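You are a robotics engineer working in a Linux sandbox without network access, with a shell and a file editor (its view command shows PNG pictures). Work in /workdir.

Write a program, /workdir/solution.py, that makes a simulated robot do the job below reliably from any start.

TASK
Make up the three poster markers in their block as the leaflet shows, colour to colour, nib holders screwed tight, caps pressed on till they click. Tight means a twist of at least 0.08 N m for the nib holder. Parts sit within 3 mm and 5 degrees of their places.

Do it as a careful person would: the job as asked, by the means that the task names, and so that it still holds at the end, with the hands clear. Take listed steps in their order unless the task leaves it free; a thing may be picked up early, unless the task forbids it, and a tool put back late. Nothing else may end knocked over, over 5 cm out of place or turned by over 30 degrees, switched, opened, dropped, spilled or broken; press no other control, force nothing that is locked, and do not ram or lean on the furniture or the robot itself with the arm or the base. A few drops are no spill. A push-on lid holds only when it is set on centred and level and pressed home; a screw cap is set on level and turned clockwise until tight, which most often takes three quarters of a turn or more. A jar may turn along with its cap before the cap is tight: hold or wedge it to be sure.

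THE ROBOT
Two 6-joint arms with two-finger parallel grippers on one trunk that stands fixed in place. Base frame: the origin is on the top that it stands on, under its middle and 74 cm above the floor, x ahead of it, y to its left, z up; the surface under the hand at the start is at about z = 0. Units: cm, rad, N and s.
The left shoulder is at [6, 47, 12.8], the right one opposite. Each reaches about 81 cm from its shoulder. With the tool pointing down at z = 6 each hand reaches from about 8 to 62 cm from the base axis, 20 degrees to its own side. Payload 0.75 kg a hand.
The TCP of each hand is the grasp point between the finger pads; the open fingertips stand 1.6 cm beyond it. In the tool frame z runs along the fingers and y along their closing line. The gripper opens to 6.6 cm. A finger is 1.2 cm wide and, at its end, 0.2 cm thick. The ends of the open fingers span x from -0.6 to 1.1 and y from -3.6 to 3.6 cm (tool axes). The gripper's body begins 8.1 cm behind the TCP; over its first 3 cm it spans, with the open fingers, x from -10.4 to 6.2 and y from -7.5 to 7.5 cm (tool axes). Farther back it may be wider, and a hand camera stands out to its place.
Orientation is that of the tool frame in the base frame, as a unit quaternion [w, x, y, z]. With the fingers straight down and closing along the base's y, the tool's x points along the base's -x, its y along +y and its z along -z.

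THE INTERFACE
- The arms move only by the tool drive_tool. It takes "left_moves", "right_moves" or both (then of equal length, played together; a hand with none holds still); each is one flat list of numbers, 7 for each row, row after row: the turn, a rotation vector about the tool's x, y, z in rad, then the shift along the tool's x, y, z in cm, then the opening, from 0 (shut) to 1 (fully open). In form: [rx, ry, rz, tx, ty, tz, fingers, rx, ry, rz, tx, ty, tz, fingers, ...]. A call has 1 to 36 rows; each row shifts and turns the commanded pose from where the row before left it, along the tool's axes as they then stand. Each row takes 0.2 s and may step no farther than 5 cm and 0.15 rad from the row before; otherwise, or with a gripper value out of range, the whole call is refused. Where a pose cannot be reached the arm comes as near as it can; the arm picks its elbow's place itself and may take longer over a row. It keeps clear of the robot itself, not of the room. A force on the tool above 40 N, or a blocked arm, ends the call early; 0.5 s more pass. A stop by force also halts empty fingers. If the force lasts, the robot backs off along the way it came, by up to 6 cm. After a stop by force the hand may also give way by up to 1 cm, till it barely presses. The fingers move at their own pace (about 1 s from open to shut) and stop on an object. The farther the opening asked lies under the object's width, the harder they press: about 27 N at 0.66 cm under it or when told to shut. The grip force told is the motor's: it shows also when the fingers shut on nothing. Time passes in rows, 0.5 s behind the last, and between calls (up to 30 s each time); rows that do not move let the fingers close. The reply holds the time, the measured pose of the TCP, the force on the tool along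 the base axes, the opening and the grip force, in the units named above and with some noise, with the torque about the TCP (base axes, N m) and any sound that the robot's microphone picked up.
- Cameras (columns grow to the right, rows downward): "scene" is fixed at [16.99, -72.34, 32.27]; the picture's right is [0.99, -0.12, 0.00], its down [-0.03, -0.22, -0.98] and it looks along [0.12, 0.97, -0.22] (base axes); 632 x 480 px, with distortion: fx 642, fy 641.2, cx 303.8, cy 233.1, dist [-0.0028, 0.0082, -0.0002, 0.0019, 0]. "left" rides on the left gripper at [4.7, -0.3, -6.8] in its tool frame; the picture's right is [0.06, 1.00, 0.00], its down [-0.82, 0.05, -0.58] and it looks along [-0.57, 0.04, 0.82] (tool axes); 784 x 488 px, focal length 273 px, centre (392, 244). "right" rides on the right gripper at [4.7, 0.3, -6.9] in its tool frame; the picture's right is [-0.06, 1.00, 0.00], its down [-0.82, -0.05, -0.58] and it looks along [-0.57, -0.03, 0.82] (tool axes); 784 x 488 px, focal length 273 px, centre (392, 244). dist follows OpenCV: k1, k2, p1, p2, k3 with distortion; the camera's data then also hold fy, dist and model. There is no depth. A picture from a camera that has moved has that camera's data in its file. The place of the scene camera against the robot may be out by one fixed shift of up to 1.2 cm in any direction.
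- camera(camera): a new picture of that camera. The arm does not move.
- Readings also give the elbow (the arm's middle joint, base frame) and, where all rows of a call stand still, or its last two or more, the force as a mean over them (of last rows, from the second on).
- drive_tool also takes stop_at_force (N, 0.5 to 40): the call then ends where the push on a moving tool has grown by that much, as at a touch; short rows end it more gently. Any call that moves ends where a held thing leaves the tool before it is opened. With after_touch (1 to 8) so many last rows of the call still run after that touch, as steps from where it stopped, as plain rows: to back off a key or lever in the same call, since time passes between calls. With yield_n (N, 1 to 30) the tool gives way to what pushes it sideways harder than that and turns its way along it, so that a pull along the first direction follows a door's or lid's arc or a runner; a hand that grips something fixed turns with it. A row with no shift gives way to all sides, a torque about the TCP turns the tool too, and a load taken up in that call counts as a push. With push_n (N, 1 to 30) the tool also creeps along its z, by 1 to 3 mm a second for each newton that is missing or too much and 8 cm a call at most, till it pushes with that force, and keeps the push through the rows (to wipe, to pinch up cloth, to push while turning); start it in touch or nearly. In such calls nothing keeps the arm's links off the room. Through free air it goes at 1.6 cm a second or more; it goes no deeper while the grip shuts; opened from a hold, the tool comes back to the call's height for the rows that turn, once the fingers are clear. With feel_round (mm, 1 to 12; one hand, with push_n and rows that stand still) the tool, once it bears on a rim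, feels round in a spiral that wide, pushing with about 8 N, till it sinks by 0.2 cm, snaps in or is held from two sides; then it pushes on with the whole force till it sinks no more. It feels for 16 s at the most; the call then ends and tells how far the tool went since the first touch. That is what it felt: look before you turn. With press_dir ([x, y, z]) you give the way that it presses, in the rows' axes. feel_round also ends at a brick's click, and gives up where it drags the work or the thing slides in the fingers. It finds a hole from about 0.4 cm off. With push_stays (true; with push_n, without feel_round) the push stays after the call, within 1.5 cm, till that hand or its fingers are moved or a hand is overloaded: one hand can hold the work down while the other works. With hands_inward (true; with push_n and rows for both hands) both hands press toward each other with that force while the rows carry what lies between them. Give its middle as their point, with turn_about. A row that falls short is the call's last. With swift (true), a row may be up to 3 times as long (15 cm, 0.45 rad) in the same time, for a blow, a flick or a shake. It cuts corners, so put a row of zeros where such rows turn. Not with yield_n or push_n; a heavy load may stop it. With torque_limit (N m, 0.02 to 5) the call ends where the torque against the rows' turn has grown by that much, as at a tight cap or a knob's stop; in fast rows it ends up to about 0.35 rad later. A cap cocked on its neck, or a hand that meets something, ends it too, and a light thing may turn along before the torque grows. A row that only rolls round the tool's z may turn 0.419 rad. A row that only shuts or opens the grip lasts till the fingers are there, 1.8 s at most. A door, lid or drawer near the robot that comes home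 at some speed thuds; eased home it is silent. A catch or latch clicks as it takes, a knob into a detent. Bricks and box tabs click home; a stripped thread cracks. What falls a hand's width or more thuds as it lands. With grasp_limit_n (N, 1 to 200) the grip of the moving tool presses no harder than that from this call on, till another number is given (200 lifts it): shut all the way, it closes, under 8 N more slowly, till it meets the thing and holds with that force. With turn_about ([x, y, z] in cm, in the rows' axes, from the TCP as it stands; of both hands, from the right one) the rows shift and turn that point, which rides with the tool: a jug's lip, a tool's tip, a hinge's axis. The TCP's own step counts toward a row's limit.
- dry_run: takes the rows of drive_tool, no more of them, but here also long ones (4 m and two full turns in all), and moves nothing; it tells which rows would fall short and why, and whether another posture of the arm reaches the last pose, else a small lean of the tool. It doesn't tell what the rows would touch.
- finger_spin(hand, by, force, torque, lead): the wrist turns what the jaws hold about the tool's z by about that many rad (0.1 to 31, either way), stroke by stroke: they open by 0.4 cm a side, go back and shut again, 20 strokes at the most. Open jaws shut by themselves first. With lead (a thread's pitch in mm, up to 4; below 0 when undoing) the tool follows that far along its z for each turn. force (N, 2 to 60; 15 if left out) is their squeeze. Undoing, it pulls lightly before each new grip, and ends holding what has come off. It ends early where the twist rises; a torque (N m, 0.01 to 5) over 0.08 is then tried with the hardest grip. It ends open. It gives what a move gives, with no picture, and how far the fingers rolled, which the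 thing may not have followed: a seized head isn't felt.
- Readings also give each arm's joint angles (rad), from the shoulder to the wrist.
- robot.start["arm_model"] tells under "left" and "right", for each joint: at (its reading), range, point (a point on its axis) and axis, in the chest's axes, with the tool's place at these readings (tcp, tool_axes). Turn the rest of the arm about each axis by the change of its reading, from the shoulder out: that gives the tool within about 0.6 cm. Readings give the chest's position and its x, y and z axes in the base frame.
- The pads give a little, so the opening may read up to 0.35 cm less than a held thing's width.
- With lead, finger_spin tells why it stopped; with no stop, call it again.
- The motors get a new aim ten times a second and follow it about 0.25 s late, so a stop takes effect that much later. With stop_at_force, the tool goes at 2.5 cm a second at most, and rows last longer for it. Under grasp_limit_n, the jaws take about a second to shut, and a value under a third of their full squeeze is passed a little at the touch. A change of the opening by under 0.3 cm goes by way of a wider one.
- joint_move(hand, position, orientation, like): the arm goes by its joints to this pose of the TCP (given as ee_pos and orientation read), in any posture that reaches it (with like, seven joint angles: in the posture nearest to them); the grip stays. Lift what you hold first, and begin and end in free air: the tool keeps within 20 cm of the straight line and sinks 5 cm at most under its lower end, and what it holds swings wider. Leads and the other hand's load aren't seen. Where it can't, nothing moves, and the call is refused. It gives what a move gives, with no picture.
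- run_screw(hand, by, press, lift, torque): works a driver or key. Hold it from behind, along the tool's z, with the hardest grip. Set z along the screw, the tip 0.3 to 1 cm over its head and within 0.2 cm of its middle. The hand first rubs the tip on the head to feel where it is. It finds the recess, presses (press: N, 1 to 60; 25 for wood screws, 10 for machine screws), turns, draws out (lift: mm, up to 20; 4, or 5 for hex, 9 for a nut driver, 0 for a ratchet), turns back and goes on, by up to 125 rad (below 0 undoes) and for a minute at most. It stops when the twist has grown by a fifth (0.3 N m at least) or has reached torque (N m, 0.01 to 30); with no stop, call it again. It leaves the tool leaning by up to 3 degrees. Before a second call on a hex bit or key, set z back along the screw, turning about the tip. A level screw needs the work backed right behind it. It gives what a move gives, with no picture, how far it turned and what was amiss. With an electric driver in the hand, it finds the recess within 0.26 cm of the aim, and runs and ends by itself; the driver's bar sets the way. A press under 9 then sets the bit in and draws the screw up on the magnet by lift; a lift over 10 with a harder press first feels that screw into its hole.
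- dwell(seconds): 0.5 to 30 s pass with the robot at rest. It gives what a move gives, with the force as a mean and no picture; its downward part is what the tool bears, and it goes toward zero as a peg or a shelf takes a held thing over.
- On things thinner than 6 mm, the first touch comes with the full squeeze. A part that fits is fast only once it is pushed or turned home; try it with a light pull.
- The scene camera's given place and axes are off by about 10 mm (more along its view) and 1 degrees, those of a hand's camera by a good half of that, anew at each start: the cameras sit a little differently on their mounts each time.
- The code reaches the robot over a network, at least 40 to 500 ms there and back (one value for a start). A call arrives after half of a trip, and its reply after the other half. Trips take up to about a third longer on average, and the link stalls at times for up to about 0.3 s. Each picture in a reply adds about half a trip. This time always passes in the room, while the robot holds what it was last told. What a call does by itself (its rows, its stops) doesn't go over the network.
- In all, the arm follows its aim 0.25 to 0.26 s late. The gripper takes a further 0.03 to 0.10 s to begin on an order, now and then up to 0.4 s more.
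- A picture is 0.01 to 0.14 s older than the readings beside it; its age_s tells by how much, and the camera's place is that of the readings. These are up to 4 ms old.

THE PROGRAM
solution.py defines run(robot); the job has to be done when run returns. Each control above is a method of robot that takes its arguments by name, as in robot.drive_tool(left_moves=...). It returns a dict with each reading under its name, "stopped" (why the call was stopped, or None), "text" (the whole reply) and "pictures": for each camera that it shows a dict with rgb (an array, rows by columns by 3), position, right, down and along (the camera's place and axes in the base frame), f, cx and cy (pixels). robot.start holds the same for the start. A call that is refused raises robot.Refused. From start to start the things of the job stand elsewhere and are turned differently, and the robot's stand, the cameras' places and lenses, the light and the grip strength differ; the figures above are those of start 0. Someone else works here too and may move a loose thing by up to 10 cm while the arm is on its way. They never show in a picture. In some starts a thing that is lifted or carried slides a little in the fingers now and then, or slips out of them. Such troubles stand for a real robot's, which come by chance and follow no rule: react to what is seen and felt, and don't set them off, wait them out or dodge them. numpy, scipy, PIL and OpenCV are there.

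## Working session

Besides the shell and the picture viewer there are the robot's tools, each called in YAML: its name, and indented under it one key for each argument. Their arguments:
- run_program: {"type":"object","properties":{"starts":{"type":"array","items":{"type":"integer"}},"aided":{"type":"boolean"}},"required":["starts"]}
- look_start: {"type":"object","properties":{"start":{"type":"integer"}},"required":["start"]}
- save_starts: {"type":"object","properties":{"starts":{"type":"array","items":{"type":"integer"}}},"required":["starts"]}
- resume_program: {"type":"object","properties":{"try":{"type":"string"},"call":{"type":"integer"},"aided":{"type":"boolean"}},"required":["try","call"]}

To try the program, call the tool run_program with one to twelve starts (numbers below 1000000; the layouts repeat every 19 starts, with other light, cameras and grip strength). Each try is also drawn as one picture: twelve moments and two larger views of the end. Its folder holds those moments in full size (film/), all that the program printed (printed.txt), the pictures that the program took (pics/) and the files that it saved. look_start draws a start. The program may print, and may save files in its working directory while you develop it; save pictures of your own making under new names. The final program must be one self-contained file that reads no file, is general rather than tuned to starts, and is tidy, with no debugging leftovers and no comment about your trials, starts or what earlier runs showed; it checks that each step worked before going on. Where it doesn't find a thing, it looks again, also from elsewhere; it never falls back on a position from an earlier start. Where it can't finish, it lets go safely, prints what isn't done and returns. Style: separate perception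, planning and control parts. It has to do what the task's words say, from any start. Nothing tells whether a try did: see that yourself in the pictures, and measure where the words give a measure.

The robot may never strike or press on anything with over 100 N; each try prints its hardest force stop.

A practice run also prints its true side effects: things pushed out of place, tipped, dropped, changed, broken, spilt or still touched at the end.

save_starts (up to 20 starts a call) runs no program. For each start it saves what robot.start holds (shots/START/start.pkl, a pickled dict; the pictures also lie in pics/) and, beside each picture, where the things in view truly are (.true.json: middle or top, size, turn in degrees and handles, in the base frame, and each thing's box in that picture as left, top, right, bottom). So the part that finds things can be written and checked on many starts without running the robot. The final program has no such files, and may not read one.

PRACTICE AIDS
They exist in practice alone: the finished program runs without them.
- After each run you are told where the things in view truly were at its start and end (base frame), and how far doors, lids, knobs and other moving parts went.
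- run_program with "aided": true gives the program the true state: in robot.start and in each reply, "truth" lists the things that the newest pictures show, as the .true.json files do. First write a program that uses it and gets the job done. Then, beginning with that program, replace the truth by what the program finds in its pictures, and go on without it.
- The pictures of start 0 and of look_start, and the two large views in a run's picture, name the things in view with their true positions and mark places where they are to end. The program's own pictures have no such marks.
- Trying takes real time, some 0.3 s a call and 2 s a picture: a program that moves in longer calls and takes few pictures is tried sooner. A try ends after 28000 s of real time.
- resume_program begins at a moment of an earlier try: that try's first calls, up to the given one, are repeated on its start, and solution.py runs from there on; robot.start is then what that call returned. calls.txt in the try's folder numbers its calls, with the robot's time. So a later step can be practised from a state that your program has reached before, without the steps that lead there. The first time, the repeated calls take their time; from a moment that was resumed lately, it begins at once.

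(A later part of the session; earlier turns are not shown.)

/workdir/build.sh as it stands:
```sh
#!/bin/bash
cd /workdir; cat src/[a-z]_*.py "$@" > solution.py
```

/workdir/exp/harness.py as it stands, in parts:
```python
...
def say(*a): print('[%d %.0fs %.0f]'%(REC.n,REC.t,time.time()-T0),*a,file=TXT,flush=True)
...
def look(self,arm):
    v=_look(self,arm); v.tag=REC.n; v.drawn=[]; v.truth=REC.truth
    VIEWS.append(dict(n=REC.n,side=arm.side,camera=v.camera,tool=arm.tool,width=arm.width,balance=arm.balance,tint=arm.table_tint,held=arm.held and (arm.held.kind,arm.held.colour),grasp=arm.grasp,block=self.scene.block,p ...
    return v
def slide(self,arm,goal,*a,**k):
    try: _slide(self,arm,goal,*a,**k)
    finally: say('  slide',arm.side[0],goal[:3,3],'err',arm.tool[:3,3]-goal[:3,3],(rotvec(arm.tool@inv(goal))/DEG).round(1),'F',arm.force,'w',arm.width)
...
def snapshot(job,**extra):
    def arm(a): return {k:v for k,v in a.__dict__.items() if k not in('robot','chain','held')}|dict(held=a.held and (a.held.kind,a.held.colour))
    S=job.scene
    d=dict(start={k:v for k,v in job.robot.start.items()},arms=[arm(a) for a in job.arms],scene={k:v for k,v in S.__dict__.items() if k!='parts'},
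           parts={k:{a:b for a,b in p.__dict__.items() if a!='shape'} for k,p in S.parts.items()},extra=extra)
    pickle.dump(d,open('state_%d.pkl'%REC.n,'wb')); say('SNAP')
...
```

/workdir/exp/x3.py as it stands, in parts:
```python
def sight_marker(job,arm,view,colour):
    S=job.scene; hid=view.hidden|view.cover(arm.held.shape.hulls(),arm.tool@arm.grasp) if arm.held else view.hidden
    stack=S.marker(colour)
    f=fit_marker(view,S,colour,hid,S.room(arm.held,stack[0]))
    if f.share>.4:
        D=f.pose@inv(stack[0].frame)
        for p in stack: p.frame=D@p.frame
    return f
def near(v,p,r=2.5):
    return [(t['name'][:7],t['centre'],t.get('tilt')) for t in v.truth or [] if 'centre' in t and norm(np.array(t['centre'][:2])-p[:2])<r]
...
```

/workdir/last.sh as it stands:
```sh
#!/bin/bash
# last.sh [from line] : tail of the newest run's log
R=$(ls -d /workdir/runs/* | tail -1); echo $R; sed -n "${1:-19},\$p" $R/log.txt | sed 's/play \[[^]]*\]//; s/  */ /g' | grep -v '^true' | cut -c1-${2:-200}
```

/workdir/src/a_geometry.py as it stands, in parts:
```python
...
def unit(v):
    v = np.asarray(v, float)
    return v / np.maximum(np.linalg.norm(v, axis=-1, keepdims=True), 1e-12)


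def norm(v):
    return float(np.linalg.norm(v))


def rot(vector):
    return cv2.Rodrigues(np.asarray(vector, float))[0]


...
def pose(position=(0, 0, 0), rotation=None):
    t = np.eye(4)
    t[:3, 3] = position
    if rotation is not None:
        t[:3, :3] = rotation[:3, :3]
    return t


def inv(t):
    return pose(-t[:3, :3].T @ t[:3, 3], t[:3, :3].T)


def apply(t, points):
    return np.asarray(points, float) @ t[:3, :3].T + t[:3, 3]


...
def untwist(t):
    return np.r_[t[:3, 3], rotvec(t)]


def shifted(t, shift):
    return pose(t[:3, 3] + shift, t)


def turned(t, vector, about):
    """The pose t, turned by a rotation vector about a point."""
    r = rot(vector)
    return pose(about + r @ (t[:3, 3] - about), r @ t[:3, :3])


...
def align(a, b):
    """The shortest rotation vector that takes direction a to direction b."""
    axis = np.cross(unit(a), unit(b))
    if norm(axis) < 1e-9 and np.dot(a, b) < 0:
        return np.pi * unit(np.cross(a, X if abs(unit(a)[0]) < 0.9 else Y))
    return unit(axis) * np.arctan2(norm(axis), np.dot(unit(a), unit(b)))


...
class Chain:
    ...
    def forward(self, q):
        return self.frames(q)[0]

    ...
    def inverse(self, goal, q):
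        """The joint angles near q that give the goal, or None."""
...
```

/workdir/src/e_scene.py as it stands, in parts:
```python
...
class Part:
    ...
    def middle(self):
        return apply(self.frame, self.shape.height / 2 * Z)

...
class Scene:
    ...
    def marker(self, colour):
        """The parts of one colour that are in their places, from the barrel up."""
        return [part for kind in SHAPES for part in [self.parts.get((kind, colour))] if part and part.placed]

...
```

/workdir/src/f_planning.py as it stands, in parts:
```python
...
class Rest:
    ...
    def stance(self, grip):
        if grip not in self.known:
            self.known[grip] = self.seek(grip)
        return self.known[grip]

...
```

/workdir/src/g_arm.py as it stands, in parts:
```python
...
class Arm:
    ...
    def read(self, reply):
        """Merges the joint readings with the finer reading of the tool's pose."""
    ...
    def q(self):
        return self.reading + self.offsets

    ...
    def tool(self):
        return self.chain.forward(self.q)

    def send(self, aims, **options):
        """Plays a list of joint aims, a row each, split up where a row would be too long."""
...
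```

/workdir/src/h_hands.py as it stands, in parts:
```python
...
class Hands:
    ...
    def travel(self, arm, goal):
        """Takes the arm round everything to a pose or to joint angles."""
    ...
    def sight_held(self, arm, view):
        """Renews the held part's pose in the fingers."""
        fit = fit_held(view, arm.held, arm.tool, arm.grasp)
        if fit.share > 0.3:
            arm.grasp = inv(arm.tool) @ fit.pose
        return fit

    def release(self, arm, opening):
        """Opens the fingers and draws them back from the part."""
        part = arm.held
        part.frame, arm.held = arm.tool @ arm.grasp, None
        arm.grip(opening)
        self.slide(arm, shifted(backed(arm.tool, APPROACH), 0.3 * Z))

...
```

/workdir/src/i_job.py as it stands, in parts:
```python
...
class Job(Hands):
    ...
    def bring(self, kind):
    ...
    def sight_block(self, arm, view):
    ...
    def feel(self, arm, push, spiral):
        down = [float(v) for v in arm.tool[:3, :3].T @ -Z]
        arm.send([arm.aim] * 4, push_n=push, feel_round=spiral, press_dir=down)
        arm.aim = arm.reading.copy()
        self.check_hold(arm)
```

```bash
cd /workdir && ./last.sh 1 600 | grep -v slide
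```

```text
/workdir/runs/023_start60
[153 0s 96] PLAN blue cartridge [ 39.71 -20.03 6.35] r45/7.0 cost 4.3 1s
[155 273s 105] fit_loose [-0.36 0.11 -0.06] [-0.01 0.52 -0.06] share 0.84 n 48 sig [0.11 0.06 0.03]
[160 284s 118] q [ 1.19 0.46 1.21 0.27 0.73 -0.42]
[161 284s 120] fit_held [-0.05 0. 0.01] [ 0.32 0.14 -0.41] share 0.98 n 107 sig [0.02 0.02 0.01]
[161 284s 120] fit_block None
[161 284s 120] fit_marker [-0.25 0.1 -0.26] [-0.08 -0.04 -0.59] share 0.88 n 28 sig [0.18 0.02 0.15]
[161 284s 120] [('marker ', [27.3, 15.3, 1.7], 0), ('marker ', [27.3, 15.3, 5.9], 0), ('ink car', [25.4, 12.6, 17.7], 2)]
[163 286s 123] fit_held [-0.01 0. 0.01] [-0.03 -0.09 -0.02] share 0.99 n 108 sig [0.02 0.02 0.01]
[163 286s 123] fit_marker [ 0.09 0.03 -0.2 ] [ 0.44 0.23 -0.44] share 0.81 n 15 sig [0.09 0.02 0.09]
[163 286s 123] rel [-0.29 0.22 1.13] [('marker ', [27.3, 15.3, 1.7], 0), ('marker ', [27.3, 15.3, 5.9], 0), ('ink car', [26.9, 15.2, 17.5], 1)]
[166 290s 128] rel [0.11 0.01 0.31]
[167 292s 130] rel [ 0.13 -0.07 -0.66]
[168 292s 131] fit_held [-0.15 0. 0.14] [-0.08 -2.59 0.06] share 0.91 n 100 sig [0.03 0.02 0.02]
[168 292s 131] [('marker ', [27.3, 15.3, 1.7], 0), ('marker ', [27.3, 15.3, 5.9], 1), ('ink car', [27.4, 15.4, 15.7], 1)]
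[169 294s 134] rel [-0.04 -0.05 -1.79]
[170 294s 135] fit_held [-0.14 -0. 0.13] [ 0.06 -2.73 0. ] share 0.75 n 83 sig [0.03 0.02 0.02]
[170 294s 135] [('marker ', [27.3, 15.3, 1.7], 0), ('marker ', [27.3, 15.3, 5.9], 0), ('ink car', [27.3, 15.3, 14.6], 1)]
[171 296s 138] rel [ 0.16 -0.11 -5.54]
[174 299s 142] [('marker ', [27.3, 15.3, 1.7], 0), ('marker ', [27.3, 15.3, 5.9], 0), ('ink car', [27.3, 15.2, 7.0], 0)]
[174 299s 142] SNAP
[174 299s 143] PLAN red nib holder [31.76 3.71 2.65] l0/1.8 cost 1.9 1s
[177 309s 153] fit_loose [-0.09 0.06 0.11] [ 0.12 -0.26 1.24] share 0.95 n 95 sig [0.01 0.02 0.04]
[182 319s 167] q [ 1.15 -0.09 1.88 -0.02 1.34 1.32] grasp [ 0.03 -0. 2.7 -0. 3.14 0. ]
[183 319s 168] fit_held [ 0.02 0.01 -0.01] [-0.27 0.36 0.02] share 0.79 n 57 sig [0.02 0.01 0.03]
[183 319s 168] fit_block [-0.05 0.01 -0.12] [-0.32 0.19 0.08] share 0.93 n 43 sig [0.08 0.07 0.11]
[183 319s 168] fit_marker [-0.11 -0.08 -0. ] [ 0.15 -0.2 0.01] share 1.00 n 4 sig [0.33 0.41 0.3 ]
[183 319s 168] [('marker ', [21.4, 17.5, 5.9], 0), ('ink car', [21.5, 17.4, 7.0], 0), ('nib hol', [18.9, 17.3, 16.5], 0)]
[185 320s 172] fit_held [ 0. -0. 0.02] [ 0.17 0.72 -0.01] share 0.86 n 59 sig [0.02 0.01 0.03]
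[185 320s 172] fit_marker [ 0.11 -0.11 0.15] [-1.5 -0.6 -0.85] share 1.00 n 35 sig [0.04 0.05 0.21]
[185 320s 172] rel [-0.07 0.19 2.62] [('marker ', [21.4, 17.5, 5.9], 0), ('ink car', [21.5, 17.4, 7.0], 0), ('nib hol', [21.3, 17.5, 15.9], 0)]
[188 325s 178] rel [0.04 0.06 2.45]
[191 330s 185] rel [0.03 0.03 0.47]
[192 330s 186] fit_held [-0. 0. -0.02] [-0.11 -0.59 -0.01] share 0.84 n 59 sig [0.02 0.01 0.03]
[192 330s 186] fit_marker [-0.01 0.01 0.04] [-0.02 -0.35 -0.22] share 1.00 n 36 sig [0.04 0.04 0.19]
[192 330s 186] rel [ 0.07 -0. 0.45] [('marker ', [21.4, 17.5, 5.9], 0), ('ink car', [21.5, 17.4, 7.0], 0), ('nib hol', [21.5, 17.5, 13.7], 2)]
[195 334s 195] rel [0.03 0.01 0.38]
[195 334s 195] SNAP
[196 336s 200] rel [-0.21 -0.31 0.37]
[197 336s 201] fit_held [-0.07 -0.02 0.02] [-0.47 3.17 0.03] share 0.81 n 57 sig [0.02 0.01 0.03]
[197 336s 201] [('marker ', [21.5, 17.4, 5.9], 1), ('ink car', [21.5, 17.3, 6.9], 1), ('nib hol', [21.7, 17.2, 13.6], 1)]
[197 336s 201] SNAP
[198 387s 266] << finger_spin {'hand': 'left', 'by': 6.28, 'force': 15, 'torque': 0.1, 'lead': 2} fingers rolled: 6.283 | strokes: 4
[198 387s 266] right_wrist_force: [-0.5, 0.0, -0.6]
right_mean force: [-0.2, -0.28, -0.16]
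right_wrist_torque: [0.02, 0.0, 0.03]
right_gripper_width: 2.25
right_grasp_force: 0.1
right_joint angles: [0.225, -0.599, 0.0, 1.92, 0.049, 1.567, -0.009]
right_elbow: [-5.7, -49.71, 40.88]
chest position: [0.01, -0.01, 12.79]
chest axes: [[1.0, 0.0, 0.0], [0.0, 1.0, 0.0], [0.0, 0.0, 1.0]]
fingers rolled: 6.283
strokes: 4
[198 387s 266] rel [-0.45 -0.05 0.9 ] [ 1.11 -0.03 1.89 -0.04 1.27 1.11] [0.17, 0.05, 0.0]
[199 387s 268] [{'name': 'marker block', 'centre': [27.3, 15.3, 1.7], 'size': [20.0, 8.0, 3.4], 'yaw': -21.0, 'tilt': 0, 'foot_top_z': [0.0, 3.4]}, {'name': 'marker barrel', 'centre': [21.4, 17.5, 5.9], 'size': [2.2, 2.2, 10.2], 'yaw': -21.0, 'tilt': 0, 'foot_top_z': [0.8, 11.0]}, {'name': 'ink cartridge', 'centre': [21.4, 17.6, 7.0], 'size': [1.3, 1.3, 11.5], 'yaw': 60.0, 'tilt': 0, 'foot_top_z': [1.2, 12.7]}, {'name': 'nib holder', 'centre': [21.4, 17.5, 13.1], 'size': [2.4, 2.4, 5.3], 'yaw': -88.0, 'tilt': 0, 'foot_top_z': [10.4, 15.7]}]
[200 407s 299] << finger_spin {'hand': 'left', 'by': 6.28, 'force': 15, 'torque': 0.1, 'lead': 2} fingers rolled: 6.283 | strokes: 3
[200 407s 299] ight_wrist_force: [-0.3, -0.1, -0.7]
right_mean force: [-0.14, -0.11, -0.09]
right_wrist_torque: [0.0, 0.0, 0.04]
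right_gripper_width: 2.25
right_grasp_force: 0.0
right_joint angles: [0.225, -0.599, 0.0, 1.92, 0.049, 1.567, -0.009]
right_elbow: [-5.7, -49.71, 40.88]
chest position: [0.01, -0.01, 12.79]
chest axes: [[1.0, 0.0, 0.0], [0.0, 1.0, 0.0], [0.0, 0.0, 1.0]]
fingers rolled: 6.283
strokes: 3
[200 407s 299] rel [-0.34 -0.17 0.8 ] [ 1.11 -0.03 1.9 -0.05 1.27 -2. ] [0.11, 0.15, 0.04]
[201 407s 301] [{'name': 'marker block', 'centre': [27.3, 15.3, 1.7], 'size': [20.0, 8.0, 3.4], 'yaw': -21.0, 'tilt': 0, 'foot_top_z': [0.0, 3.4]}, {'name': 'marker barrel', 'centre': [21.5, 17.5, 5.9], 'size': [2.2, 2.2, 10.2], 'yaw': -21.0, 'tilt': 0, 'foot_top_z': [0.8, 11.0]}, {'name': 'ink cartridge', 'centre': [21.5, 17.6, 7.0], 'size': [1.3, 1.3, 11.5], 'yaw': 60.0, 'tilt': 0, 'foot_top_z': [1.2, 12.7]}, {'name': 'nib holder', 'centre': [21.5, 17.5, 12.9], 'size': [2.4, 2.4, 5.3], 'yaw': -86.0, 'tilt': 0, 'foot_top_z': [10.2, 15.5]}]
[202 453s 356] << finger_spin {'hand': 'left', 'by': 6.28, 'force': 15, 'torque': 0.1, 'lead': 2} fingers rolled: 6.283 | strokes: 3
[202 453s 356] ]
right_wrist_force: [-0.1, -0.7, 0.7]
right_mean force: [0.08, -0.1, 0.1]
right_wrist_torque: [0.0, 0.03, -0.04]
right_gripper_width: 2.25
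right_grasp_force: 0.0
right_joint angles: [0.225, -0.599, 0.0, 1.92, 0.049, 1.567, -0.009]
right_elbow: [-5.7, -49.71, 40.88]
chest position: [0.01, -0.01, 12.79]
chest axes: [[1.0, 0.0, 0.0], [0.0, 1.0, 0.0], [0.0, 0.0, 1.0]]
fingers rolled: 6.283
strokes: 3
[202 453s 356] rel [-0.53 0.25 0.7 ] [ 1.12 -0.03 1.9 -0.04 1.26 -2.22] [0.07, -0.04, -0.02]
[203 453s 357] [{'name': 'marker block', 'centre': [27.3, 15.3, 1.7], 'size': [20.0, 8.0, 3.4], 'yaw': -21.0, 'tilt': 0, 'foot_top_z': [0.0, 3.4]}, {'name': 'marker barrel', 'centre': [21.5, 17.5, 5.9], 'size': [2.2, 2.2, 10.2], 'yaw': -21.0, 'tilt': 0, 'foot_top_z': [0.8, 11.0]}, {'name': 'ink cartridge', 'centre': [21.5, 17.6, 7.0], 'size': [1.3, 1.3, 11.5], 'yaw': 60.0, 'tilt': 0, 'foot_top_z': [1.2, 12.7]}, {'name': 'nib holder', 'centre': [21.5, 17.5, 12.7], 'size': [2.4, 2.4, 5.3], 'yaw': -83.0, 'tilt': 0, 'foot_top_z': [10.0, 15.3]}]
[203 453s 357] Traceback (most recent call last):
 File "solution.py", line 1831, in run
 try: experiment(job)
 ~~~~~~~~~~^^^^^
 File "solution.py", line 1897, in experiment
 job.bring('nib holder')
 ~~~~~~~~~^^^^^^^^^^^^^^
 File "solution.py", line 1708, in bring
 getattr(self, "set_" + part.kind.split()[0])(arm, put)
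 ~~~~~~~~~~~~~~~~~~~~~~~~~~~~~~~~~~~~~~~~~~~~^^^^^^^^^^
 File "solution.py", line 1892, in set_nib
 raise Stop()
<run_path>.Stop
```

```bash
cd /workdir && cat exp/x3.py | sed '/^def set_nib/,$d' > exp/x4.py; cat >> exp/x4.py <<'EOF'
def tr(job,arm,colour):
    b=job.scene.marker(colour)[0]; v=job.look(arm)
    say([(t['name'][-6:],t['centre'],t['yaw'],t['tilt']) for t in v.truth if 'centre' in t and (t['name']=='marker block' or norm(np.array(t['centre'][:2])-b.middle[:2])<2)])
def experiment(job):
    arm=job.arms[0]; part,S=arm.held,job.scene; barrel=S.marker(part.colour)[0]
    def rel(): return apply(inv(barrel.frame),(arm.tool@arm.grasp)[:3,3])-10.2*Z
    def st(): say('rel',rel(),'q5 %.2f'%arm.q[5],'F',arm.force,'T',arm.reply['left_wrist_torque'],'w',arm.width,arm.reply['left_grasp_force'])
    say(arm.chain.low,arm.chain.high)
    job.feel(arm,4,3); st(); tr(job,arm,'red'); snapshot(job)
    def roll(by,step,**o):
        n=int(np.ceil(abs(by)/step)); arm.read(job.robot.drive_tool(left_moves=[0,0,by/n,0,0,0,arm.opening]*n,**o)); st(); return arm.reply['stopped']
    def grip(w,**o):
        arm.opening=w/6.6; arm.read(job.robot.drive_tool(left_moves=[0,0,0,0,0,0,arm.opening],**o))
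    for k in range(6):
        stop=roll(2.8-arm.q[5],.2,push_n=3,torque_limit=.1); tr(job,arm,'red')
        if stop: break
        grip(3.4); roll(-2.8-arm.q[5],.41); grip(0)
    snapshot(job)
    for k in range(8):
        roll(.05,.01); tr(job,arm,'red')
EOF
echo "{'resume':('023_start60',197)}" > cfg.txt; ./build.sh exp/harness.py exp/x4.py
```

```text
(no output)
```

resume_program:
  try: "023_start60"
  call: 197
  aided: true

```text
start 60: the program ran to its end; ended at 395 s after 48 calls; force stops 0; side effects: poster nib red is still touched; picture: runs/024_start60/film.png
truly, at the start (base frame, cm): marker block middle [27.3, 15.3, 1.7], turned -21.0 degrees; marker barrel middle [27.8, 39.0, 1.1], turned -97.0 degrees; ink cartridge middle [39.9, -15.3, 6.4], turned -101.0 degrees; marker barrel middle [27.1, 28.3, 1.1], turned -90.0 degrees; ink cartridge middle [39.0, -19.8, 6.4], turned -101.0 degrees; marker barrel middle [42.2, 26.0, 1.1], turned -88.0 degrees; ink cartridge middle [40.8, -10.9, 6.4], turned -101.0 degrees; nib holder middle [31.0, 3.8, 2.7], turned -161.0 degrees; marker cap middle [23.5, 4.3, 1.6], turned 93.0 degrees; nib holder middle [25.6, -6.2, 2.7], turned 156.0 degrees; marker cap middle [29.3, -15.1, 1.6], turned 156.0 degrees; nib holder middle [15.5, -10.4, 2.7], turned -173.0 degrees; marker cap middle [36.3, 0.1, 1.6], turned -60.0 degrees; cartridge holder middle [39.9, -15.3, 2.0], turned -101.0 degrees; marker leaflet middle [58.9, 9.9, 13.3], turned -91.0 degrees; memo cube middle [36.0, -27.0, 2.5], turned -94.0 degrees
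truly, at the end (base frame, cm): marker block middle [27.3, 15.3, 1.7], turned -21.0 degrees; marker barrel middle [21.6, 17.6, 6.0], turned -21.0 degrees; marker barrel middle [27.3, 15.2, 5.9], turned -21.0 degrees; ink cartridge middle [27.3, 15.2, 7.0], turned -176.0 degrees; marker barrel middle [33.1, 13.1, 5.9], turned 159.0 degrees; ink cartridge middle [33.0, 13.2, 7.0], turned -141.0 degrees; nib holder middle [22.0, 17.7, 13.3], turned 116.0 degrees; marker cap middle [23.5, 4.3, 1.6], turned 93.0 degrees; nib holder middle [25.6, -6.2, 2.7], turned 156.0 degrees; marker cap middle [29.3, -15.1, 1.6], turned 156.0 degrees; nib holder middle [15.5, -10.4, 2.7], turned -173.0 degrees; marker cap middle [36.3, 0.1, 1.6], turned -60.0 degrees; memo cube middle [26.0, -36.0, 2.5], turned -85.0 degrees; memo cube middle [35.5, -36.5, 2.5], turned -96.0 degrees; memo cube middle [26.5, -26.5, 2.5], turned -87.0 degrees; display base middle [29.5, -55.0, 1.8], turned -90.0 degrees
```

```bash
cd /workdir && ./last.sh 1 330 | grep -v slide
```

```text
/workdir/runs/024_start60
[197 0s 56] [-3.05 -1.82 0.03 -3.05 -1.83 -3.05] [3.05 1.22 3.11 3.05 2.2 3.05]
[198 353s 84] << drive_tool {'push_n': 4, 'feel_round': 3} the left tool went since the first touch: [0.18, 0.02, 0.04]
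[198 353s 84] rel [-0.11 -0.46 0.4 ] q5 1.25 F [-2. 0.2 9.6] T [0.2, 0.14, 0.03] w 2.14 21.9
[199 353s 85] [(' block', [27.3, 15.3, 1.7], -21.0, 0), ('barrel', [21.6, 17.4, 5.9], -21.0, 2), ('tridge', [21.6, 17.4, 7.0], 67.0, 3), ('holder', [21.9, 17.2, 13.7], -103.0, 1)]
[199 353s 85] SNAP
[200 356s 90] rel [-0.16 -0.39 0.35] q5 -0.27 F [-3.1 2.5 7.6] T [-0.07, 0.15, 0.08] w 2.14 22.3
[201 356s 91] [(' block', [27.3, 15.3, 1.7], -21.0, 0), ('barrel', [21.6, 17.4, 5.9], -21.0, 2), ('tridge', [21.6, 17.4, 7.0], 5.0, 3), ('holder', [21.7, 17.0, 13.6], 170.0, 4)]
[203 359s 93] rel [-0.24 -0.52 -0.03] q5 2.23 F [ 1.5 -2.7 4.7] T [0.18, 0.1, -0.01] w 3.44 0.1
[205 362s 96] rel [-0.34 -0.33 -0.07] q5 1.68 F [-2.2 -2.7 14.3] T [0.48, 0.32, 0.07] w 2.25 22.3
[206 362s 97] [(' block', [27.3, 15.3, 1.7], -21.0, 0), ('barrel', [21.6, 17.4, 5.9], -21.0, 3), ('tridge', [21.6, 17.3, 7.0], 2.0, 3), ('holder', [21.9, 17.1, 13.3], 139.0, 3)]
[208 364s 100] << drive_tool {} left hand out of reach, approached as far as the arm can: row 4 (row 4: joint 6 at its end (1 is at the shoulder); short by 0.1 cm and 0.227 rad)
[208 364s 100] rel [-0.22 -0.67 -0.34] q5 3.06 F [ 1.4 -3.6 3. ] T [0.17, 0.12, 0.01] w 3.44 0.1
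[210 366s 102] << drive_tool {'push_n': 3, 'torque_limit': 0.1} left hand out of reach, approached as far as the arm can: row 1 (row 1: joint 6 at its end (1 is at the shoulder); short by 0.0 cm and 0.122 rad)
[210 366s 102] rel [-0.24 -0.57 -0.36] q5 3.06 F [ 0.1 -2.8 5.1] T [0.22, 0.11, -0.01] w 2.21 22.0
[211 366s 103] [(' block', [27.3, 15.3, 1.7], -21.0, 0), ('barrel', [21.6, 17.5, 5.9], -21.0, 1), ('tridge', [21.6, 17.5, 7.0], 2.0, 1), ('holder', [21.7, 17.7, 13.3], 139.0, 1)]
[213 369s 105] << drive_tool {} left hand out of reach, approached as far as the arm can: row 1 (row 1: joint 6 at its end (1 is at the shoulder); short by 0.4 cm and 0.401 rad)
[213 369s 105] rel [-0.24 -0.56 -0.36] q5 3.06 F [-0.9 1.2 -0.9] T [-0.21, -0.11, -0.04] w 3.38 0.0
[215 370s 107] << drive_tool {'push_n': 3, 'torque_limit': 0.1} left hand out of reach, approached as far as the arm can: row 1 (row 1: joint 6 at its end (1 is at the shoulder); short by 0.0 cm and 0.122 rad)
[215 370s 107] rel [-0.24 -0.54 -0.38] q5 3.06 F [ 0. -2.3 2.8] T [0.16, 0.04, 0.01] w 2.21 22.3
[216 370s 109] [(' block', [27.3, 15.3, 1.7], -21.0, 0), ('barrel', [21.5, 17.5, 5.9], -21.0, 1), ('tridge', [21.5, 17.5, 7.0], 2.0, 1), ('holder', [21.6, 17.6, 13.3], 139.0, 1)]
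[218 372s 111] << drive_tool {} left hand out of reach, approached as far as the arm can: row 1 (row 1: joint 6 at its end (1 is at the shoulder); short by 0.1 cm and 0.401 rad)
[218 372s 111] rel [-0.21 -0.58 -0.39] q5 3.06 F [ 1. -1.9 0.8] T [0.11, 0.09, 0.03] w 3.4 0.1
[220 374s 113] << drive_tool {'push_n': 3, 'torque_limit': 0.1} left hand out of reach, approached as far as the arm can: row 1 (row 1: joint 6 at its end (1 is at the shoulder); short by 0.0 cm and 0.122 rad)
[220 374s 113] rel [-0.2 -0.55 -0.4 ] q5 3.06 F [-1.5 -0.3 0.9] T [0.17, 0.06, -0.04] w 2.21 22.2
[221 374s 114] [(' block', [27.3, 15.3, 1.7], -21.0, 0), ('barrel', [21.6, 17.5, 5.9], -21.0, 1), ('tridge', [21.6, 17.5, 7.0], 2.0, 1), ('holder', [21.7, 17.6, 13.3], 139.0, 1)]
[223 376s 116] << drive_tool {} left hand out of reach, approached as far as the arm can: row 1 (row 1: joint 6 at its end (1 is at the shoulder); short by 0.1 cm and 0.401 rad)
[223 376s 116] rel [-0.13 -0.62 -0.39] q5 3.06 F [ 0.5 -1. -0.1] T [0.12, 0.1, 0.07] w 3.4 0.1
[225 378s 118] << drive_tool {'push_n': 3, 'torque_limit': 0.1} left hand out of reach, approached as far as the arm can: row 1 (row 1: joint 6 at its end (1 is at the shoulder); short by 0.0 cm and 0.122 rad)
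[225 378s 118] rel [-0.11 -0.65 -0.41] q5 3.07 F [-1.5 -0.1 1.9] T [0.09, 0.05, -0.01] w 2.21 21.7
[226 378s 119] [(' block', [27.3, 15.3, 1.7], -21.0, 0), ('barrel', [21.6, 17.6, 5.9], -21.0, 2), ('tridge', [21.6, 17.5, 7.0], 2.0, 2), ('holder', [21.9, 17.7, 13.3], 139.0, 2)]
[228 380s 121] << drive_tool {} left hand out of reach, approached as far as the arm can: row 1 (row 1: joint 6 at its end (1 is at the shoulder); short by 0.1 cm and 0.401 rad)
[228 380s 121] rel [-0.04 -0.71 -0.4 ] q5 3.07 F [ 0.1 -1.4 0.8] T [0.12, 0.19, 0.04] w 3.4 0.0
[229 381s 122] SNAP
[230 382s 125] rel [-0.09 -0.68 -0.4 ] q5 3.02 F [ 0.2 -2.3 3.2] T [0.17, 0.2, 0.1] w 2.21 22.1
[231 382s 126] [(' block', [27.3, 15.3, 1.7], -21.0, 0), ('barrel', [21.6, 17.6, 6.0], -21.0, 3), ('tridge', [21.7, 17.5, 7.0], 1.0, 3), ('holder', [21.9, 17.7, 13.3], 137.0, 3)]
[232 384s 128] rel [-0.11 -0.66 -0.4 ] q5 2.97 F [-1.8 -1.8 1.8] T [0.15, 0.2, 0.07] w 2.21 21.7
[233 384s 129] [(' block', [27.3, 15.3, 1.7], -21.0, 0), ('barrel', [21.6, 17.6, 6.0], -21.0, 3), ('tridge', [21.7, 17.5, 7.0], 1.0, 3), ('holder', [21.9, 17.7, 13.3], 134.0, 3)]
[234 386s 131] rel [-0.14 -0.65 -0.39] q5 2.92 F [-1. -1.3 2. ] T [0.15, 0.21, 0.06] w 2.21 22.1
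[235 386s 132] [(' block', [27.3, 15.3, 1.7], -21.0, 0), ('barrel', [21.6, 17.6, 6.0], -21.0, 3), ('tridge', [21.7, 17.5, 7.0], 1.0, 3), ('holder', [21.9, 17.7, 13.3], 131.0, 3)]
[236 388s 134] rel [-0.17 -0.64 -0.41] q5 2.87 F [-1.5 -1.8 1.7] T [0.14, 0.2, 0.03] w 2.21 22.3
[237 388s 136] [(' block', [27.3, 15.3, 1.7], -21.0, 0), ('barrel', [21.6, 17.5, 6.0], -21.0, 3), ('tridge', [21.7, 17.5, 7.0], 1.0, 3), ('holder', [21.9, 17.7, 13.3], 128.0, 3)]
[238 390s 138] rel [-0.19 -0.63 -0.4 ] q5 2.82 F [-1.2 -2.3 0.7] T [-0.02, 0.1, 0.08] w 2.21 21.9
[239 390s 139] [(' block', [27.3, 15.3, 1.7], -21.0, 0), ('barrel', [21.6, 17.5, 6.0], -21.0, 3), ('tridge', [21.7, 17.5, 7.0], 1.0, 3), ('holder', [21.9, 17.7, 13.3], 125.0, 3)]
[240 391s 141] rel [-0.2 -0.59 -0.42] q5 2.77 F [-1.5 -3.4 0.7] T [-0.02, 0.14, 0.02] w 2.21 22.3
[241 391s 142] [(' block', [27.3, 15.3, 1.7], -21.0, 0), ('barrel', [21.6, 17.5, 6.0], -21.0, 3), ('tridge', [21.7, 17.5, 7.0], 1.0, 3), ('holder', [21.9, 17.7, 13.3], 122.0, 3)]
[242 393s 144] rel [-0.2 -0.57 -0.4 ] q5 2.72 F [-0.9 -4.3 4. ] T [0.17, 0.19, 0.02] w 2.21 21.2
[243 393s 146] [(' block', [27.3, 15.3, 1.7], -21.0, 0), ('barrel', [21.6, 17.6, 6.0], -21.0, 3), ('tridge', [21.7, 17.5, 7.0], 1.0, 3), ('holder', [22.0, 17.7, 13.3], 119.0, 3)]
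[244 395s 147] rel [-0.2 -0.54 -0.41] q5 2.67 F [-0.4 -2.7 0.3] T [0.01, 0.1, 0.01] w 2.21 22.1
[245 395s 148] [(' block', [27.3, 15.3, 1.7], -21.0, 0), ('barrel', [21.6, 17.6, 6.0], -21.0, 3), ('tridge', [21.7, 17.5, 7.0], 1.0, 3), ('holder', [22.0, 17.7, 13.3], 116.0, 3)]
```

```bash
cd /workdir && cat exp/x4.py | sed '/^def experiment/,$d' > exp/x5.py; cat >> exp/x5.py <<'EOF'
def experiment(job):
    arm=job.arms[0]; part,S=arm.held,job.scene; barrel=S.marker(part.colour)[0]
    def rel(): return apply(inv(barrel.frame),(arm.tool@arm.grasp)[:3,3])-10.2*Z
    def st(): say('rel',rel(),'q5 %.3f'%arm.q[5],'F',arm.force,'T',arm.reply['left_wrist_torque'],'w',arm.width,arm.reply['left_grasp_force'])
    def roll(to,step,**o):
        n=int(np.ceil(abs(to-arm.aim[5])/step)); a=arm.aim.copy(); d=(to-a[5])/n
        arm.read(job.robot.drive_tool(left_moves=[0,0,-d,0,0,0,arm.opening]*n,**o)); arm.aim[5]=arm.reading[5] if arm.reply['stopped'] else to
        st(); return arm.reply['stopped']
    job.slide(arm,shifted(arm.tool,.1*Z),learn=False); st()
    arm.grip(3.4); st(); tr(job,arm,'red')
    T=pose(apply(barrel.frame,(10.2+.0)*Z),arm.tool@arm.grasp)@inv(arm.grasp); T=turned(T,align(T[:3,2],-Z),T[:3,3]); arm.held=None
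    job.slide(arm,T,within=.1)
    for k in range(6):
        roll(2.8,.41); arm.grip(0); st()
        stop=roll(-2.8,.2,torque_limit=.1); tr(job,arm,'red')
        if stop: break
        arm.grip(3.4)
    snapshot(job)
    for k in range(10):
        roll(arm.aim[5]-.04,.01); tr(job,arm,'red')
EOF
./build.sh exp/harness.py exp/x5.py
```

```text
(no output)
```

resume_program:
  try: "023_start60"
  call: 197
  aided: true

```text
start 60: the program ran to its end; ended at 400 s after 45 calls; force stops 0; side effects: poster nib red is still touched; picture: runs/025_start60/film.png
truly, at the start (base frame, cm): marker block middle [27.3, 15.3, 1.7], turned -21.0 degrees; marker barrel middle [27.8, 39.0, 1.1], turned -97.0 degrees; ink cartridge middle [39.9, -15.3, 6.4], turned -101.0 degrees; marker barrel middle [27.1, 28.3, 1.1], turned -90.0 degrees; ink cartridge middle [39.0, -19.8, 6.4], turned -101.0 degrees; marker barrel middle [42.2, 26.0, 1.1], turned -88.0 degrees; ink cartridge middle [40.8, -10.9, 6.4], turned -101.0 degrees; nib holder middle [31.0, 3.8, 2.7], turned -161.0 degrees; marker cap middle [23.5, 4.3, 1.6], turned 93.0 degrees; nib holder middle [25.6, -6.2, 2.7], turned 156.0 degrees; marker cap middle [29.3, -15.1, 1.6], turned 156.0 degrees; nib holder middle [15.5, -10.4, 2.7], turned -173.0 degrees; marker cap middle [36.3, 0.1, 1.6], turned -60.0 degrees; cartridge holder middle [39.9, -15.3, 2.0], turned -101.0 degrees; marker leaflet middle [58.9, 9.9, 13.3], turned -91.0 degrees; memo cube middle [36.0, -27.0, 2.5], turned -94.0 degrees
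truly, at the end (base frame, cm): marker block middle [27.3, 15.3, 1.7], turned -21.0 degrees; marker barrel middle [21.5, 17.4, 6.0], turned -23.0 degrees; marker barrel middle [27.3, 15.2, 5.9], turned -21.0 degrees; marker barrel middle [33.1, 13.1, 5.9], turned 159.0 degrees; ink cartridge middle [33.0, 13.2, 7.0], turned -141.0 degrees; nib holder middle [21.5, 17.4, 12.8], turned -108.0 degrees; marker cap middle [23.5, 4.3, 1.6], turned 93.0 degrees; nib holder middle [25.6, -6.2, 2.7], turned 156.0 degrees; marker cap middle [29.3, -15.1, 1.6], turned 156.0 degrees; nib holder middle [15.5, -10.4, 2.7], turned -173.0 degrees; marker cap middle [36.3, 0.1, 1.6], turned -60.0 degrees; memo cube middle [26.0, -36.0, 2.5], turned -85.0 degrees; memo cube middle [35.5, -36.5, 2.5], turned -96.0 degrees; memo cube middle [26.5, -26.5, 2.5], turned -87.0 degrees; display base middle [29.5, -55.0, 1.8], turned -90.0 degrees; memo cube middle [36.0, -27.0, 2.5], turned -94.0 degrees
```

```bash
cd /workdir && ./last.sh 1 330 | grep -v slide
```

```text
/workdir/runs/025_start60
[198 338s 3] rel [-0.23 -0.23 0.45] q5 1.273 F [ 1.1 -3. 2.6] T [0.25, 0.03, -0.02] w 2.14 21.5
[199 339s 5] rel [-0.28 -0.21 0.47] q5 1.278 F [ 0.5 1. -0.5] T [-0.05, 0.05, 0.03] w 3.44 0.1
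[200 339s 5] [(' block', [27.3, 15.3, 1.7], -21.0, 0), ('barrel', [21.5, 17.5, 5.9], -21.0, 0), ('holder', [21.5, 17.5, 13.3], -105.0, 0)]
[204 344s 9] rel [-0.07 0.1 0.01] q5 2.797 F [ 1.6 -1.7 0.9] T [0.12, 0.12, 0.02] w 3.44 0.1
[205 346s 10] rel [-0.07 0.1 0.02] q5 2.805 F [ 0.3 -0.1 1. ] T [0.13, 0.05, 0.0] w 2.14 22.2
[206 352s 20] rel [-0.03 -0.06 0.05] q5 -2.783 F [ 0.9 -1.1 0.6] T [0.14, 0.04, -0.01] w 2.14 22.0
[207 352s 22] [(' block', [27.3, 15.3, 1.7], -21.0, 0), ('barrel', [21.5, 17.5, 6.1], -23.0, 0), ('holder', [21.5, 17.4, 13.3], -65.0, 0)]
[209 356s 25] rel [-0.17 0.02 0.05] q5 2.789 F [-0.2 -2.4 -1.5] T [-0.13, -0.09, -0.03] w 3.44 0.1
[210 357s 27] rel [-0.12 -0.01 0.06] q5 2.802 F [ 1.4 -2.5 -0.3] T [-0.21, -0.02, -0.04] w 2.14 22.4
[211 363s 35] rel [ 0.01 -0.03 0.02] q5 -2.783 F [-0.7 1.3 0.3] T [0.0, -0.1, 0.01] w 2.14 22.6
[212 363s 36] [(' block', [27.3, 15.3, 1.7], -21.0, 0), ('barrel', [21.4, 17.5, 6.1], -22.0, 1), ('holder', [21.4, 17.6, 13.1], -22.0, 1)]
[214 368s 38] rel [-0.07 0.01 0.03] q5 2.791 F [ 1.3 -3.2 0.7] T [0.15, 0.02, 0.0] w 3.44 0.1
[215 369s 39] rel [-0.09 0.04 0.02] q5 2.798 F [ 0.3 -1.4 -0.8] T [0.16, 0.04, -0.04] w 2.16 21.3
[216 375s 49] rel [ 0.01 -0.02 -0.01] q5 -2.787 F [-0.1 -0.4 -0.7] T [-0.04, -0.12, -0.02] w 2.14 22.4
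[217 375s 51] [(' block', [27.3, 15.3, 1.7], -21.0, 0), ('barrel', [21.5, 17.5, 6.1], -23.0, 0), ('holder', [21.5, 17.5, 12.9], 23.0, 0)]
[219 380s 54] rel [-0.07 0.09 0.06] q5 2.795 F [-1.2 3. -3.1] T [-0.18, -0.04, 0.04] w 3.36 0.0
[220 381s 55] rel [-0.07 0.07 0.08] q5 2.804 F [-0.7 0.2 0.6] T [0.14, 0.03, 0.0] w 2.14 21.9
[221 384s 59] << drive_tool {'torque_limit': 0.1} stopped in row 13 (left hand): the torque grew by the amount asked; the commanded pose is now the measured one
[221 384s 59] rel [0.05 0.13 0.06] q5 0.507 F [ 1.8 -1.8 0.5] T [0.05, 0.13, -0.16] w 2.14 21.7
[222 384s 60] [(' block', [27.3, 15.3, 1.7], -21.0, 0), ('barrel', [21.5, 17.5, 6.0], -18.0, 0), ('holder', [21.4, 17.5, 12.7], -101.0, 0)]
[222 384s 60] SNAP
[223 385s 62] rel [0.04 0.17 0.07] q5 0.486 F [-1.1 2.2 0.5] T [-0.24, -0.1, 0.0] w 2.14 22.3
[224 385s 63] [(' block', [27.3, 15.3, 1.7], -21.0, 0), ('barrel', [21.4, 17.5, 6.0], -20.0, 0), ('holder', [21.4, 17.5, 12.7], -102.0, 0)]
[225 387s 64] rel [0.06 0.18 0.09] q5 0.446 F [-1.8 2. 0.3] T [-0.19, -0.1, 0.03] w 2.14 21.9
[226 387s 65] [(' block', [27.3, 15.3, 1.7], -21.0, 0), ('barrel', [21.4, 17.5, 6.0], -22.0, 0), ('holder', [21.4, 17.5, 12.8], -105.0, 0)]
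[227 388s 67] rel [0.07 0.14 0.11] q5 0.414 F [-0.7 0.5 0.4] T [-0.12, -0.09, 0.15] w 2.14 22.2
[228 388s 68] [(' block', [27.3, 15.3, 1.7], -21.0, 0), ('barrel', [21.5, 17.5, 6.0], -23.0, 0), ('holder', [21.4, 17.5, 12.8], -106.0, 0)]
[229 390s 70] rel [0.07 0.14 0.11] q5 0.383 F [-0.6 -0.1 -0.5] T [-0.14, -0.07, 0.23] w 2.14 21.9
[230 390s 72] [(' block', [27.3, 15.3, 1.7], -21.0, 0), ('barrel', [21.5, 17.5, 6.0], -23.0, 0), ('holder', [21.4, 17.5, 12.8], -108.0, 0)]
[231 392s 73] rel [0.06 0.13 0.09] q5 0.347 F [-1.2 0.6 0.5] T [-0.18, -0.09, 0.28] w 2.14 22.0
[232 392s 74] [(' block', [27.3, 15.3, 1.7], -21.0, 0), ('barrel', [21.5, 17.5, 6.0], -23.0, 0), ('holder', [21.5, 17.5, 12.8], -108.0, 0)]
[233 393s 76] rel [0.08 0.15 0.09] q5 0.309 F [-1.1 1. 0.7] T [-0.18, -0.14, 0.37] w 2.14 22.1
[234 393s 77] [(' block', [27.3, 15.3, 1.7], -21.0, 0), ('barrel', [21.5, 17.5, 6.0], -23.0, 0), ('holder', [21.5, 17.5, 12.8], -108.0, 0)]
[235 395s 79] rel [0.08 0.17 0.08] q5 0.274 F [ 2.3 -1.8 3.2] T [0.11, 0.17, 0.35] w 2.16 22.0
[236 395s 80] [(' block', [27.3, 15.3, 1.7], -21.0, 0), ('barrel', [21.5, 17.5, 6.0], -23.0, 0), ('holder', [21.5, 17.5, 12.8], -108.0, 0)]
[237 396s 83] rel [0.08 0.16 0.09] q5 0.222 F [ 1.1 -1.4 2.8] T [0.05, 0.09, 0.35] w 2.18 22.1
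[238 396s 84] [(' block', [27.3, 15.3, 1.7], -21.0, 0), ('barrel', [21.5, 17.5, 6.0], -23.0, 1), ('holder', [21.6, 17.4, 12.8], -108.0, 1)]
[239 398s 87] rel [0.1 0.18 0.07] q5 0.184 F [-0.5 0.1 1.5] T [0.02, 0.11, 0.35] w 2.21 21.9
[240 398s 88] [(' block', [27.3, 15.3, 1.7], -21.0, 0), ('barrel', [21.5, 17.4, 6.0], -23.0, 1), ('holder', [21.6, 17.4, 12.8], -108.0, 1)]
[241 400s 91] rel [0.12 0.25 0.08] q5 0.143 F [-1.8 2.6 -0.1] T [0.07, -0.03, 0.24] w 2.23 22.3
[242 400s 92] [(' block', [27.3, 15.3, 1.7], -21.0, 0), ('barrel', [21.5, 17.4, 6.0], -23.0, 1), ('holder', [21.5, 17.4, 12.8], -108.0, 1)]
```

```bash
cd /workdir
cat exp/x4.py | sed '/^def experiment/,$d' > exp/x6.py; cat >> exp/x6.py <<'EOF'
def set_cap(job,arm,stance):
    part,S=arm.held,job.scene; barrel=S.marker(part.colour)[0]
    def over(h): return pose(apply(barrel.frame,(12.35+h)*Z),rot(align(stance.part[:3,2],barrel.frame[:3,2]))@stance.part[:3,:3])@inv(arm.grasp)
    def rel(): return apply(inv(barrel.frame),(arm.tool@arm.grasp)[:3,3])-12.35*Z
    def st(): say('rel',rel(),'F',arm.force,arm.reply.get(arm.side+'_mean force'),'w',arm.width)
    T=over(3.4); back=unit(T[:3,0]*[1,1,0])
    job.travel(arm,shifted(T,3*back+1.5*T[:3,1])); say('q',arm.q,'grasp',untwist(arm.grasp))
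    v=job.look(arm); job.sight_held(arm,v); job.sight_block(arm,v); sight_marker(job,arm,v,part.colour); say(near(v,barrel.middle,5))
    job.slide(arm,over(3.2))
    v=job.look(arm); job.sight_held(arm,v); sight_marker(job,arm,v,part.colour); say('rel',rel(),near(v,barrel.middle))
    job.slide(arm,over(2.5),within=.1); st()
    job.slide(arm,over(1.2),step=.5,within=.1); st(); tr(job,arm,'red')
    snapshot(job,stance=(stance.part,stance.opening))
    for k in range(12):
        aim=arm.chain.inverse(shifted(arm.chain.forward(arm.aim),-.3*Z),arm.aim)
        arm.send([aim]*4); st(); tr(job,arm,'red')
        if 'click' in arm.reply['text']: say([k for k in arm.reply if 'left' not in k and 'right' not in k],arm.reply['text'][-200:]); break
    job.slide(arm,arm.tool); job.release(arm,stance.opening); tr(job,arm,'red')
Job.set_cap=set_cap
def experiment(job):
    arm=job.arms[0]; S=job.scene; nib=S.parts['nib holder','red']; barrel=S.marker('red')[0]
    barrel.frame=pose(barrel.frame[:3,3]*[1,1,0]+.8*Z,barrel.frame)
    nib.frame=barrel.frame@pose(9.25*Z); nib.placed=True
    arm.grip(3.6); job.slide(arm,shifted(arm.tool,5*Z))
    job.order=lambda kind:[S.parts['cap','red']]
    job.bring('cap')
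EOF
echo "{'resume':('025_start60',222)}" > cfg.txt; ./build.sh exp/harness.py exp/x6.py
```

```text
(no output)
```

resume_program:
  try: "025_start60"
  call: 222
  aided: true

```text
start 60: the program ran to its end; ended at 431 s after 45 calls; force stops 0; side effects: none; picture: runs/026_start60/film.png
truly, at the start (base frame, cm): marker block middle [27.3, 15.3, 1.7], turned -21.0 degrees; marker barrel middle [27.8, 39.0, 1.1], turned -97.0 degrees; ink cartridge middle [39.9, -15.3, 6.4], turned -101.0 degrees; marker barrel middle [27.1, 28.3, 1.1], turned -90.0 degrees; ink cartridge middle [39.0, -19.8, 6.4], turned -101.0 degrees; marker barrel middle [42.2, 26.0, 1.1], turned -88.0 degrees; ink cartridge middle [40.8, -10.9, 6.4], turned -101.0 degrees; nib holder middle [31.0, 3.8, 2.7], turned -161.0 degrees; marker cap middle [23.5, 4.3, 1.6], turned 93.0 degrees; nib holder middle [25.6, -6.2, 2.7], turned 156.0 degrees; marker cap middle [29.3, -15.1, 1.6], turned 156.0 degrees; nib holder middle [15.5, -10.4, 2.7], turned -173.0 degrees; marker cap middle [36.3, 0.1, 1.6], turned -60.0 degrees; cartridge holder middle [39.9, -15.3, 2.0], turned -101.0 degrees; marker leaflet middle [58.9, 9.9, 13.3], turned -91.0 degrees; memo cube middle [36.0, -27.0, 2.5], turned -94.0 degrees
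truly, at the end (base frame, cm): marker block middle [27.3, 15.3, 1.7], turned -21.0 degrees; marker barrel middle [21.5, 17.5, 5.9], turned -21.0 degrees; marker barrel middle [27.3, 15.2, 5.9], turned -21.0 degrees; ink cartridge middle [27.3, 15.2, 7.0], turned -176.0 degrees; marker barrel middle [33.1, 13.1, 5.9], turned 159.0 degrees; ink cartridge middle [33.0, 13.2, 7.0], turned -141.0 degrees; nib holder middle [21.5, 17.5, 12.7], turned -103.0 degrees; marker cap middle [21.5, 17.5, 14.7], turned 22.0 degrees; nib holder middle [25.6, -6.2, 2.7], turned 156.0 degrees; marker cap middle [29.3, -15.1, 1.6], turned 156.0 degrees; nib holder middle [15.5, -10.4, 2.7], turned -173.0 degrees; marker cap middle [36.3, 0.1, 1.6], turned -60.0 degrees; memo cube middle [26.0, -36.0, 2.5], turned -85.0 degrees; memo cube middle [35.5, -36.5, 2.5], turned -96.0 degrees; memo cube middle [26.5, -26.5, 2.5], turned -87.0 degrees; display base middle [29.5, -55.0, 1.8], turned -90.0 degrees
```

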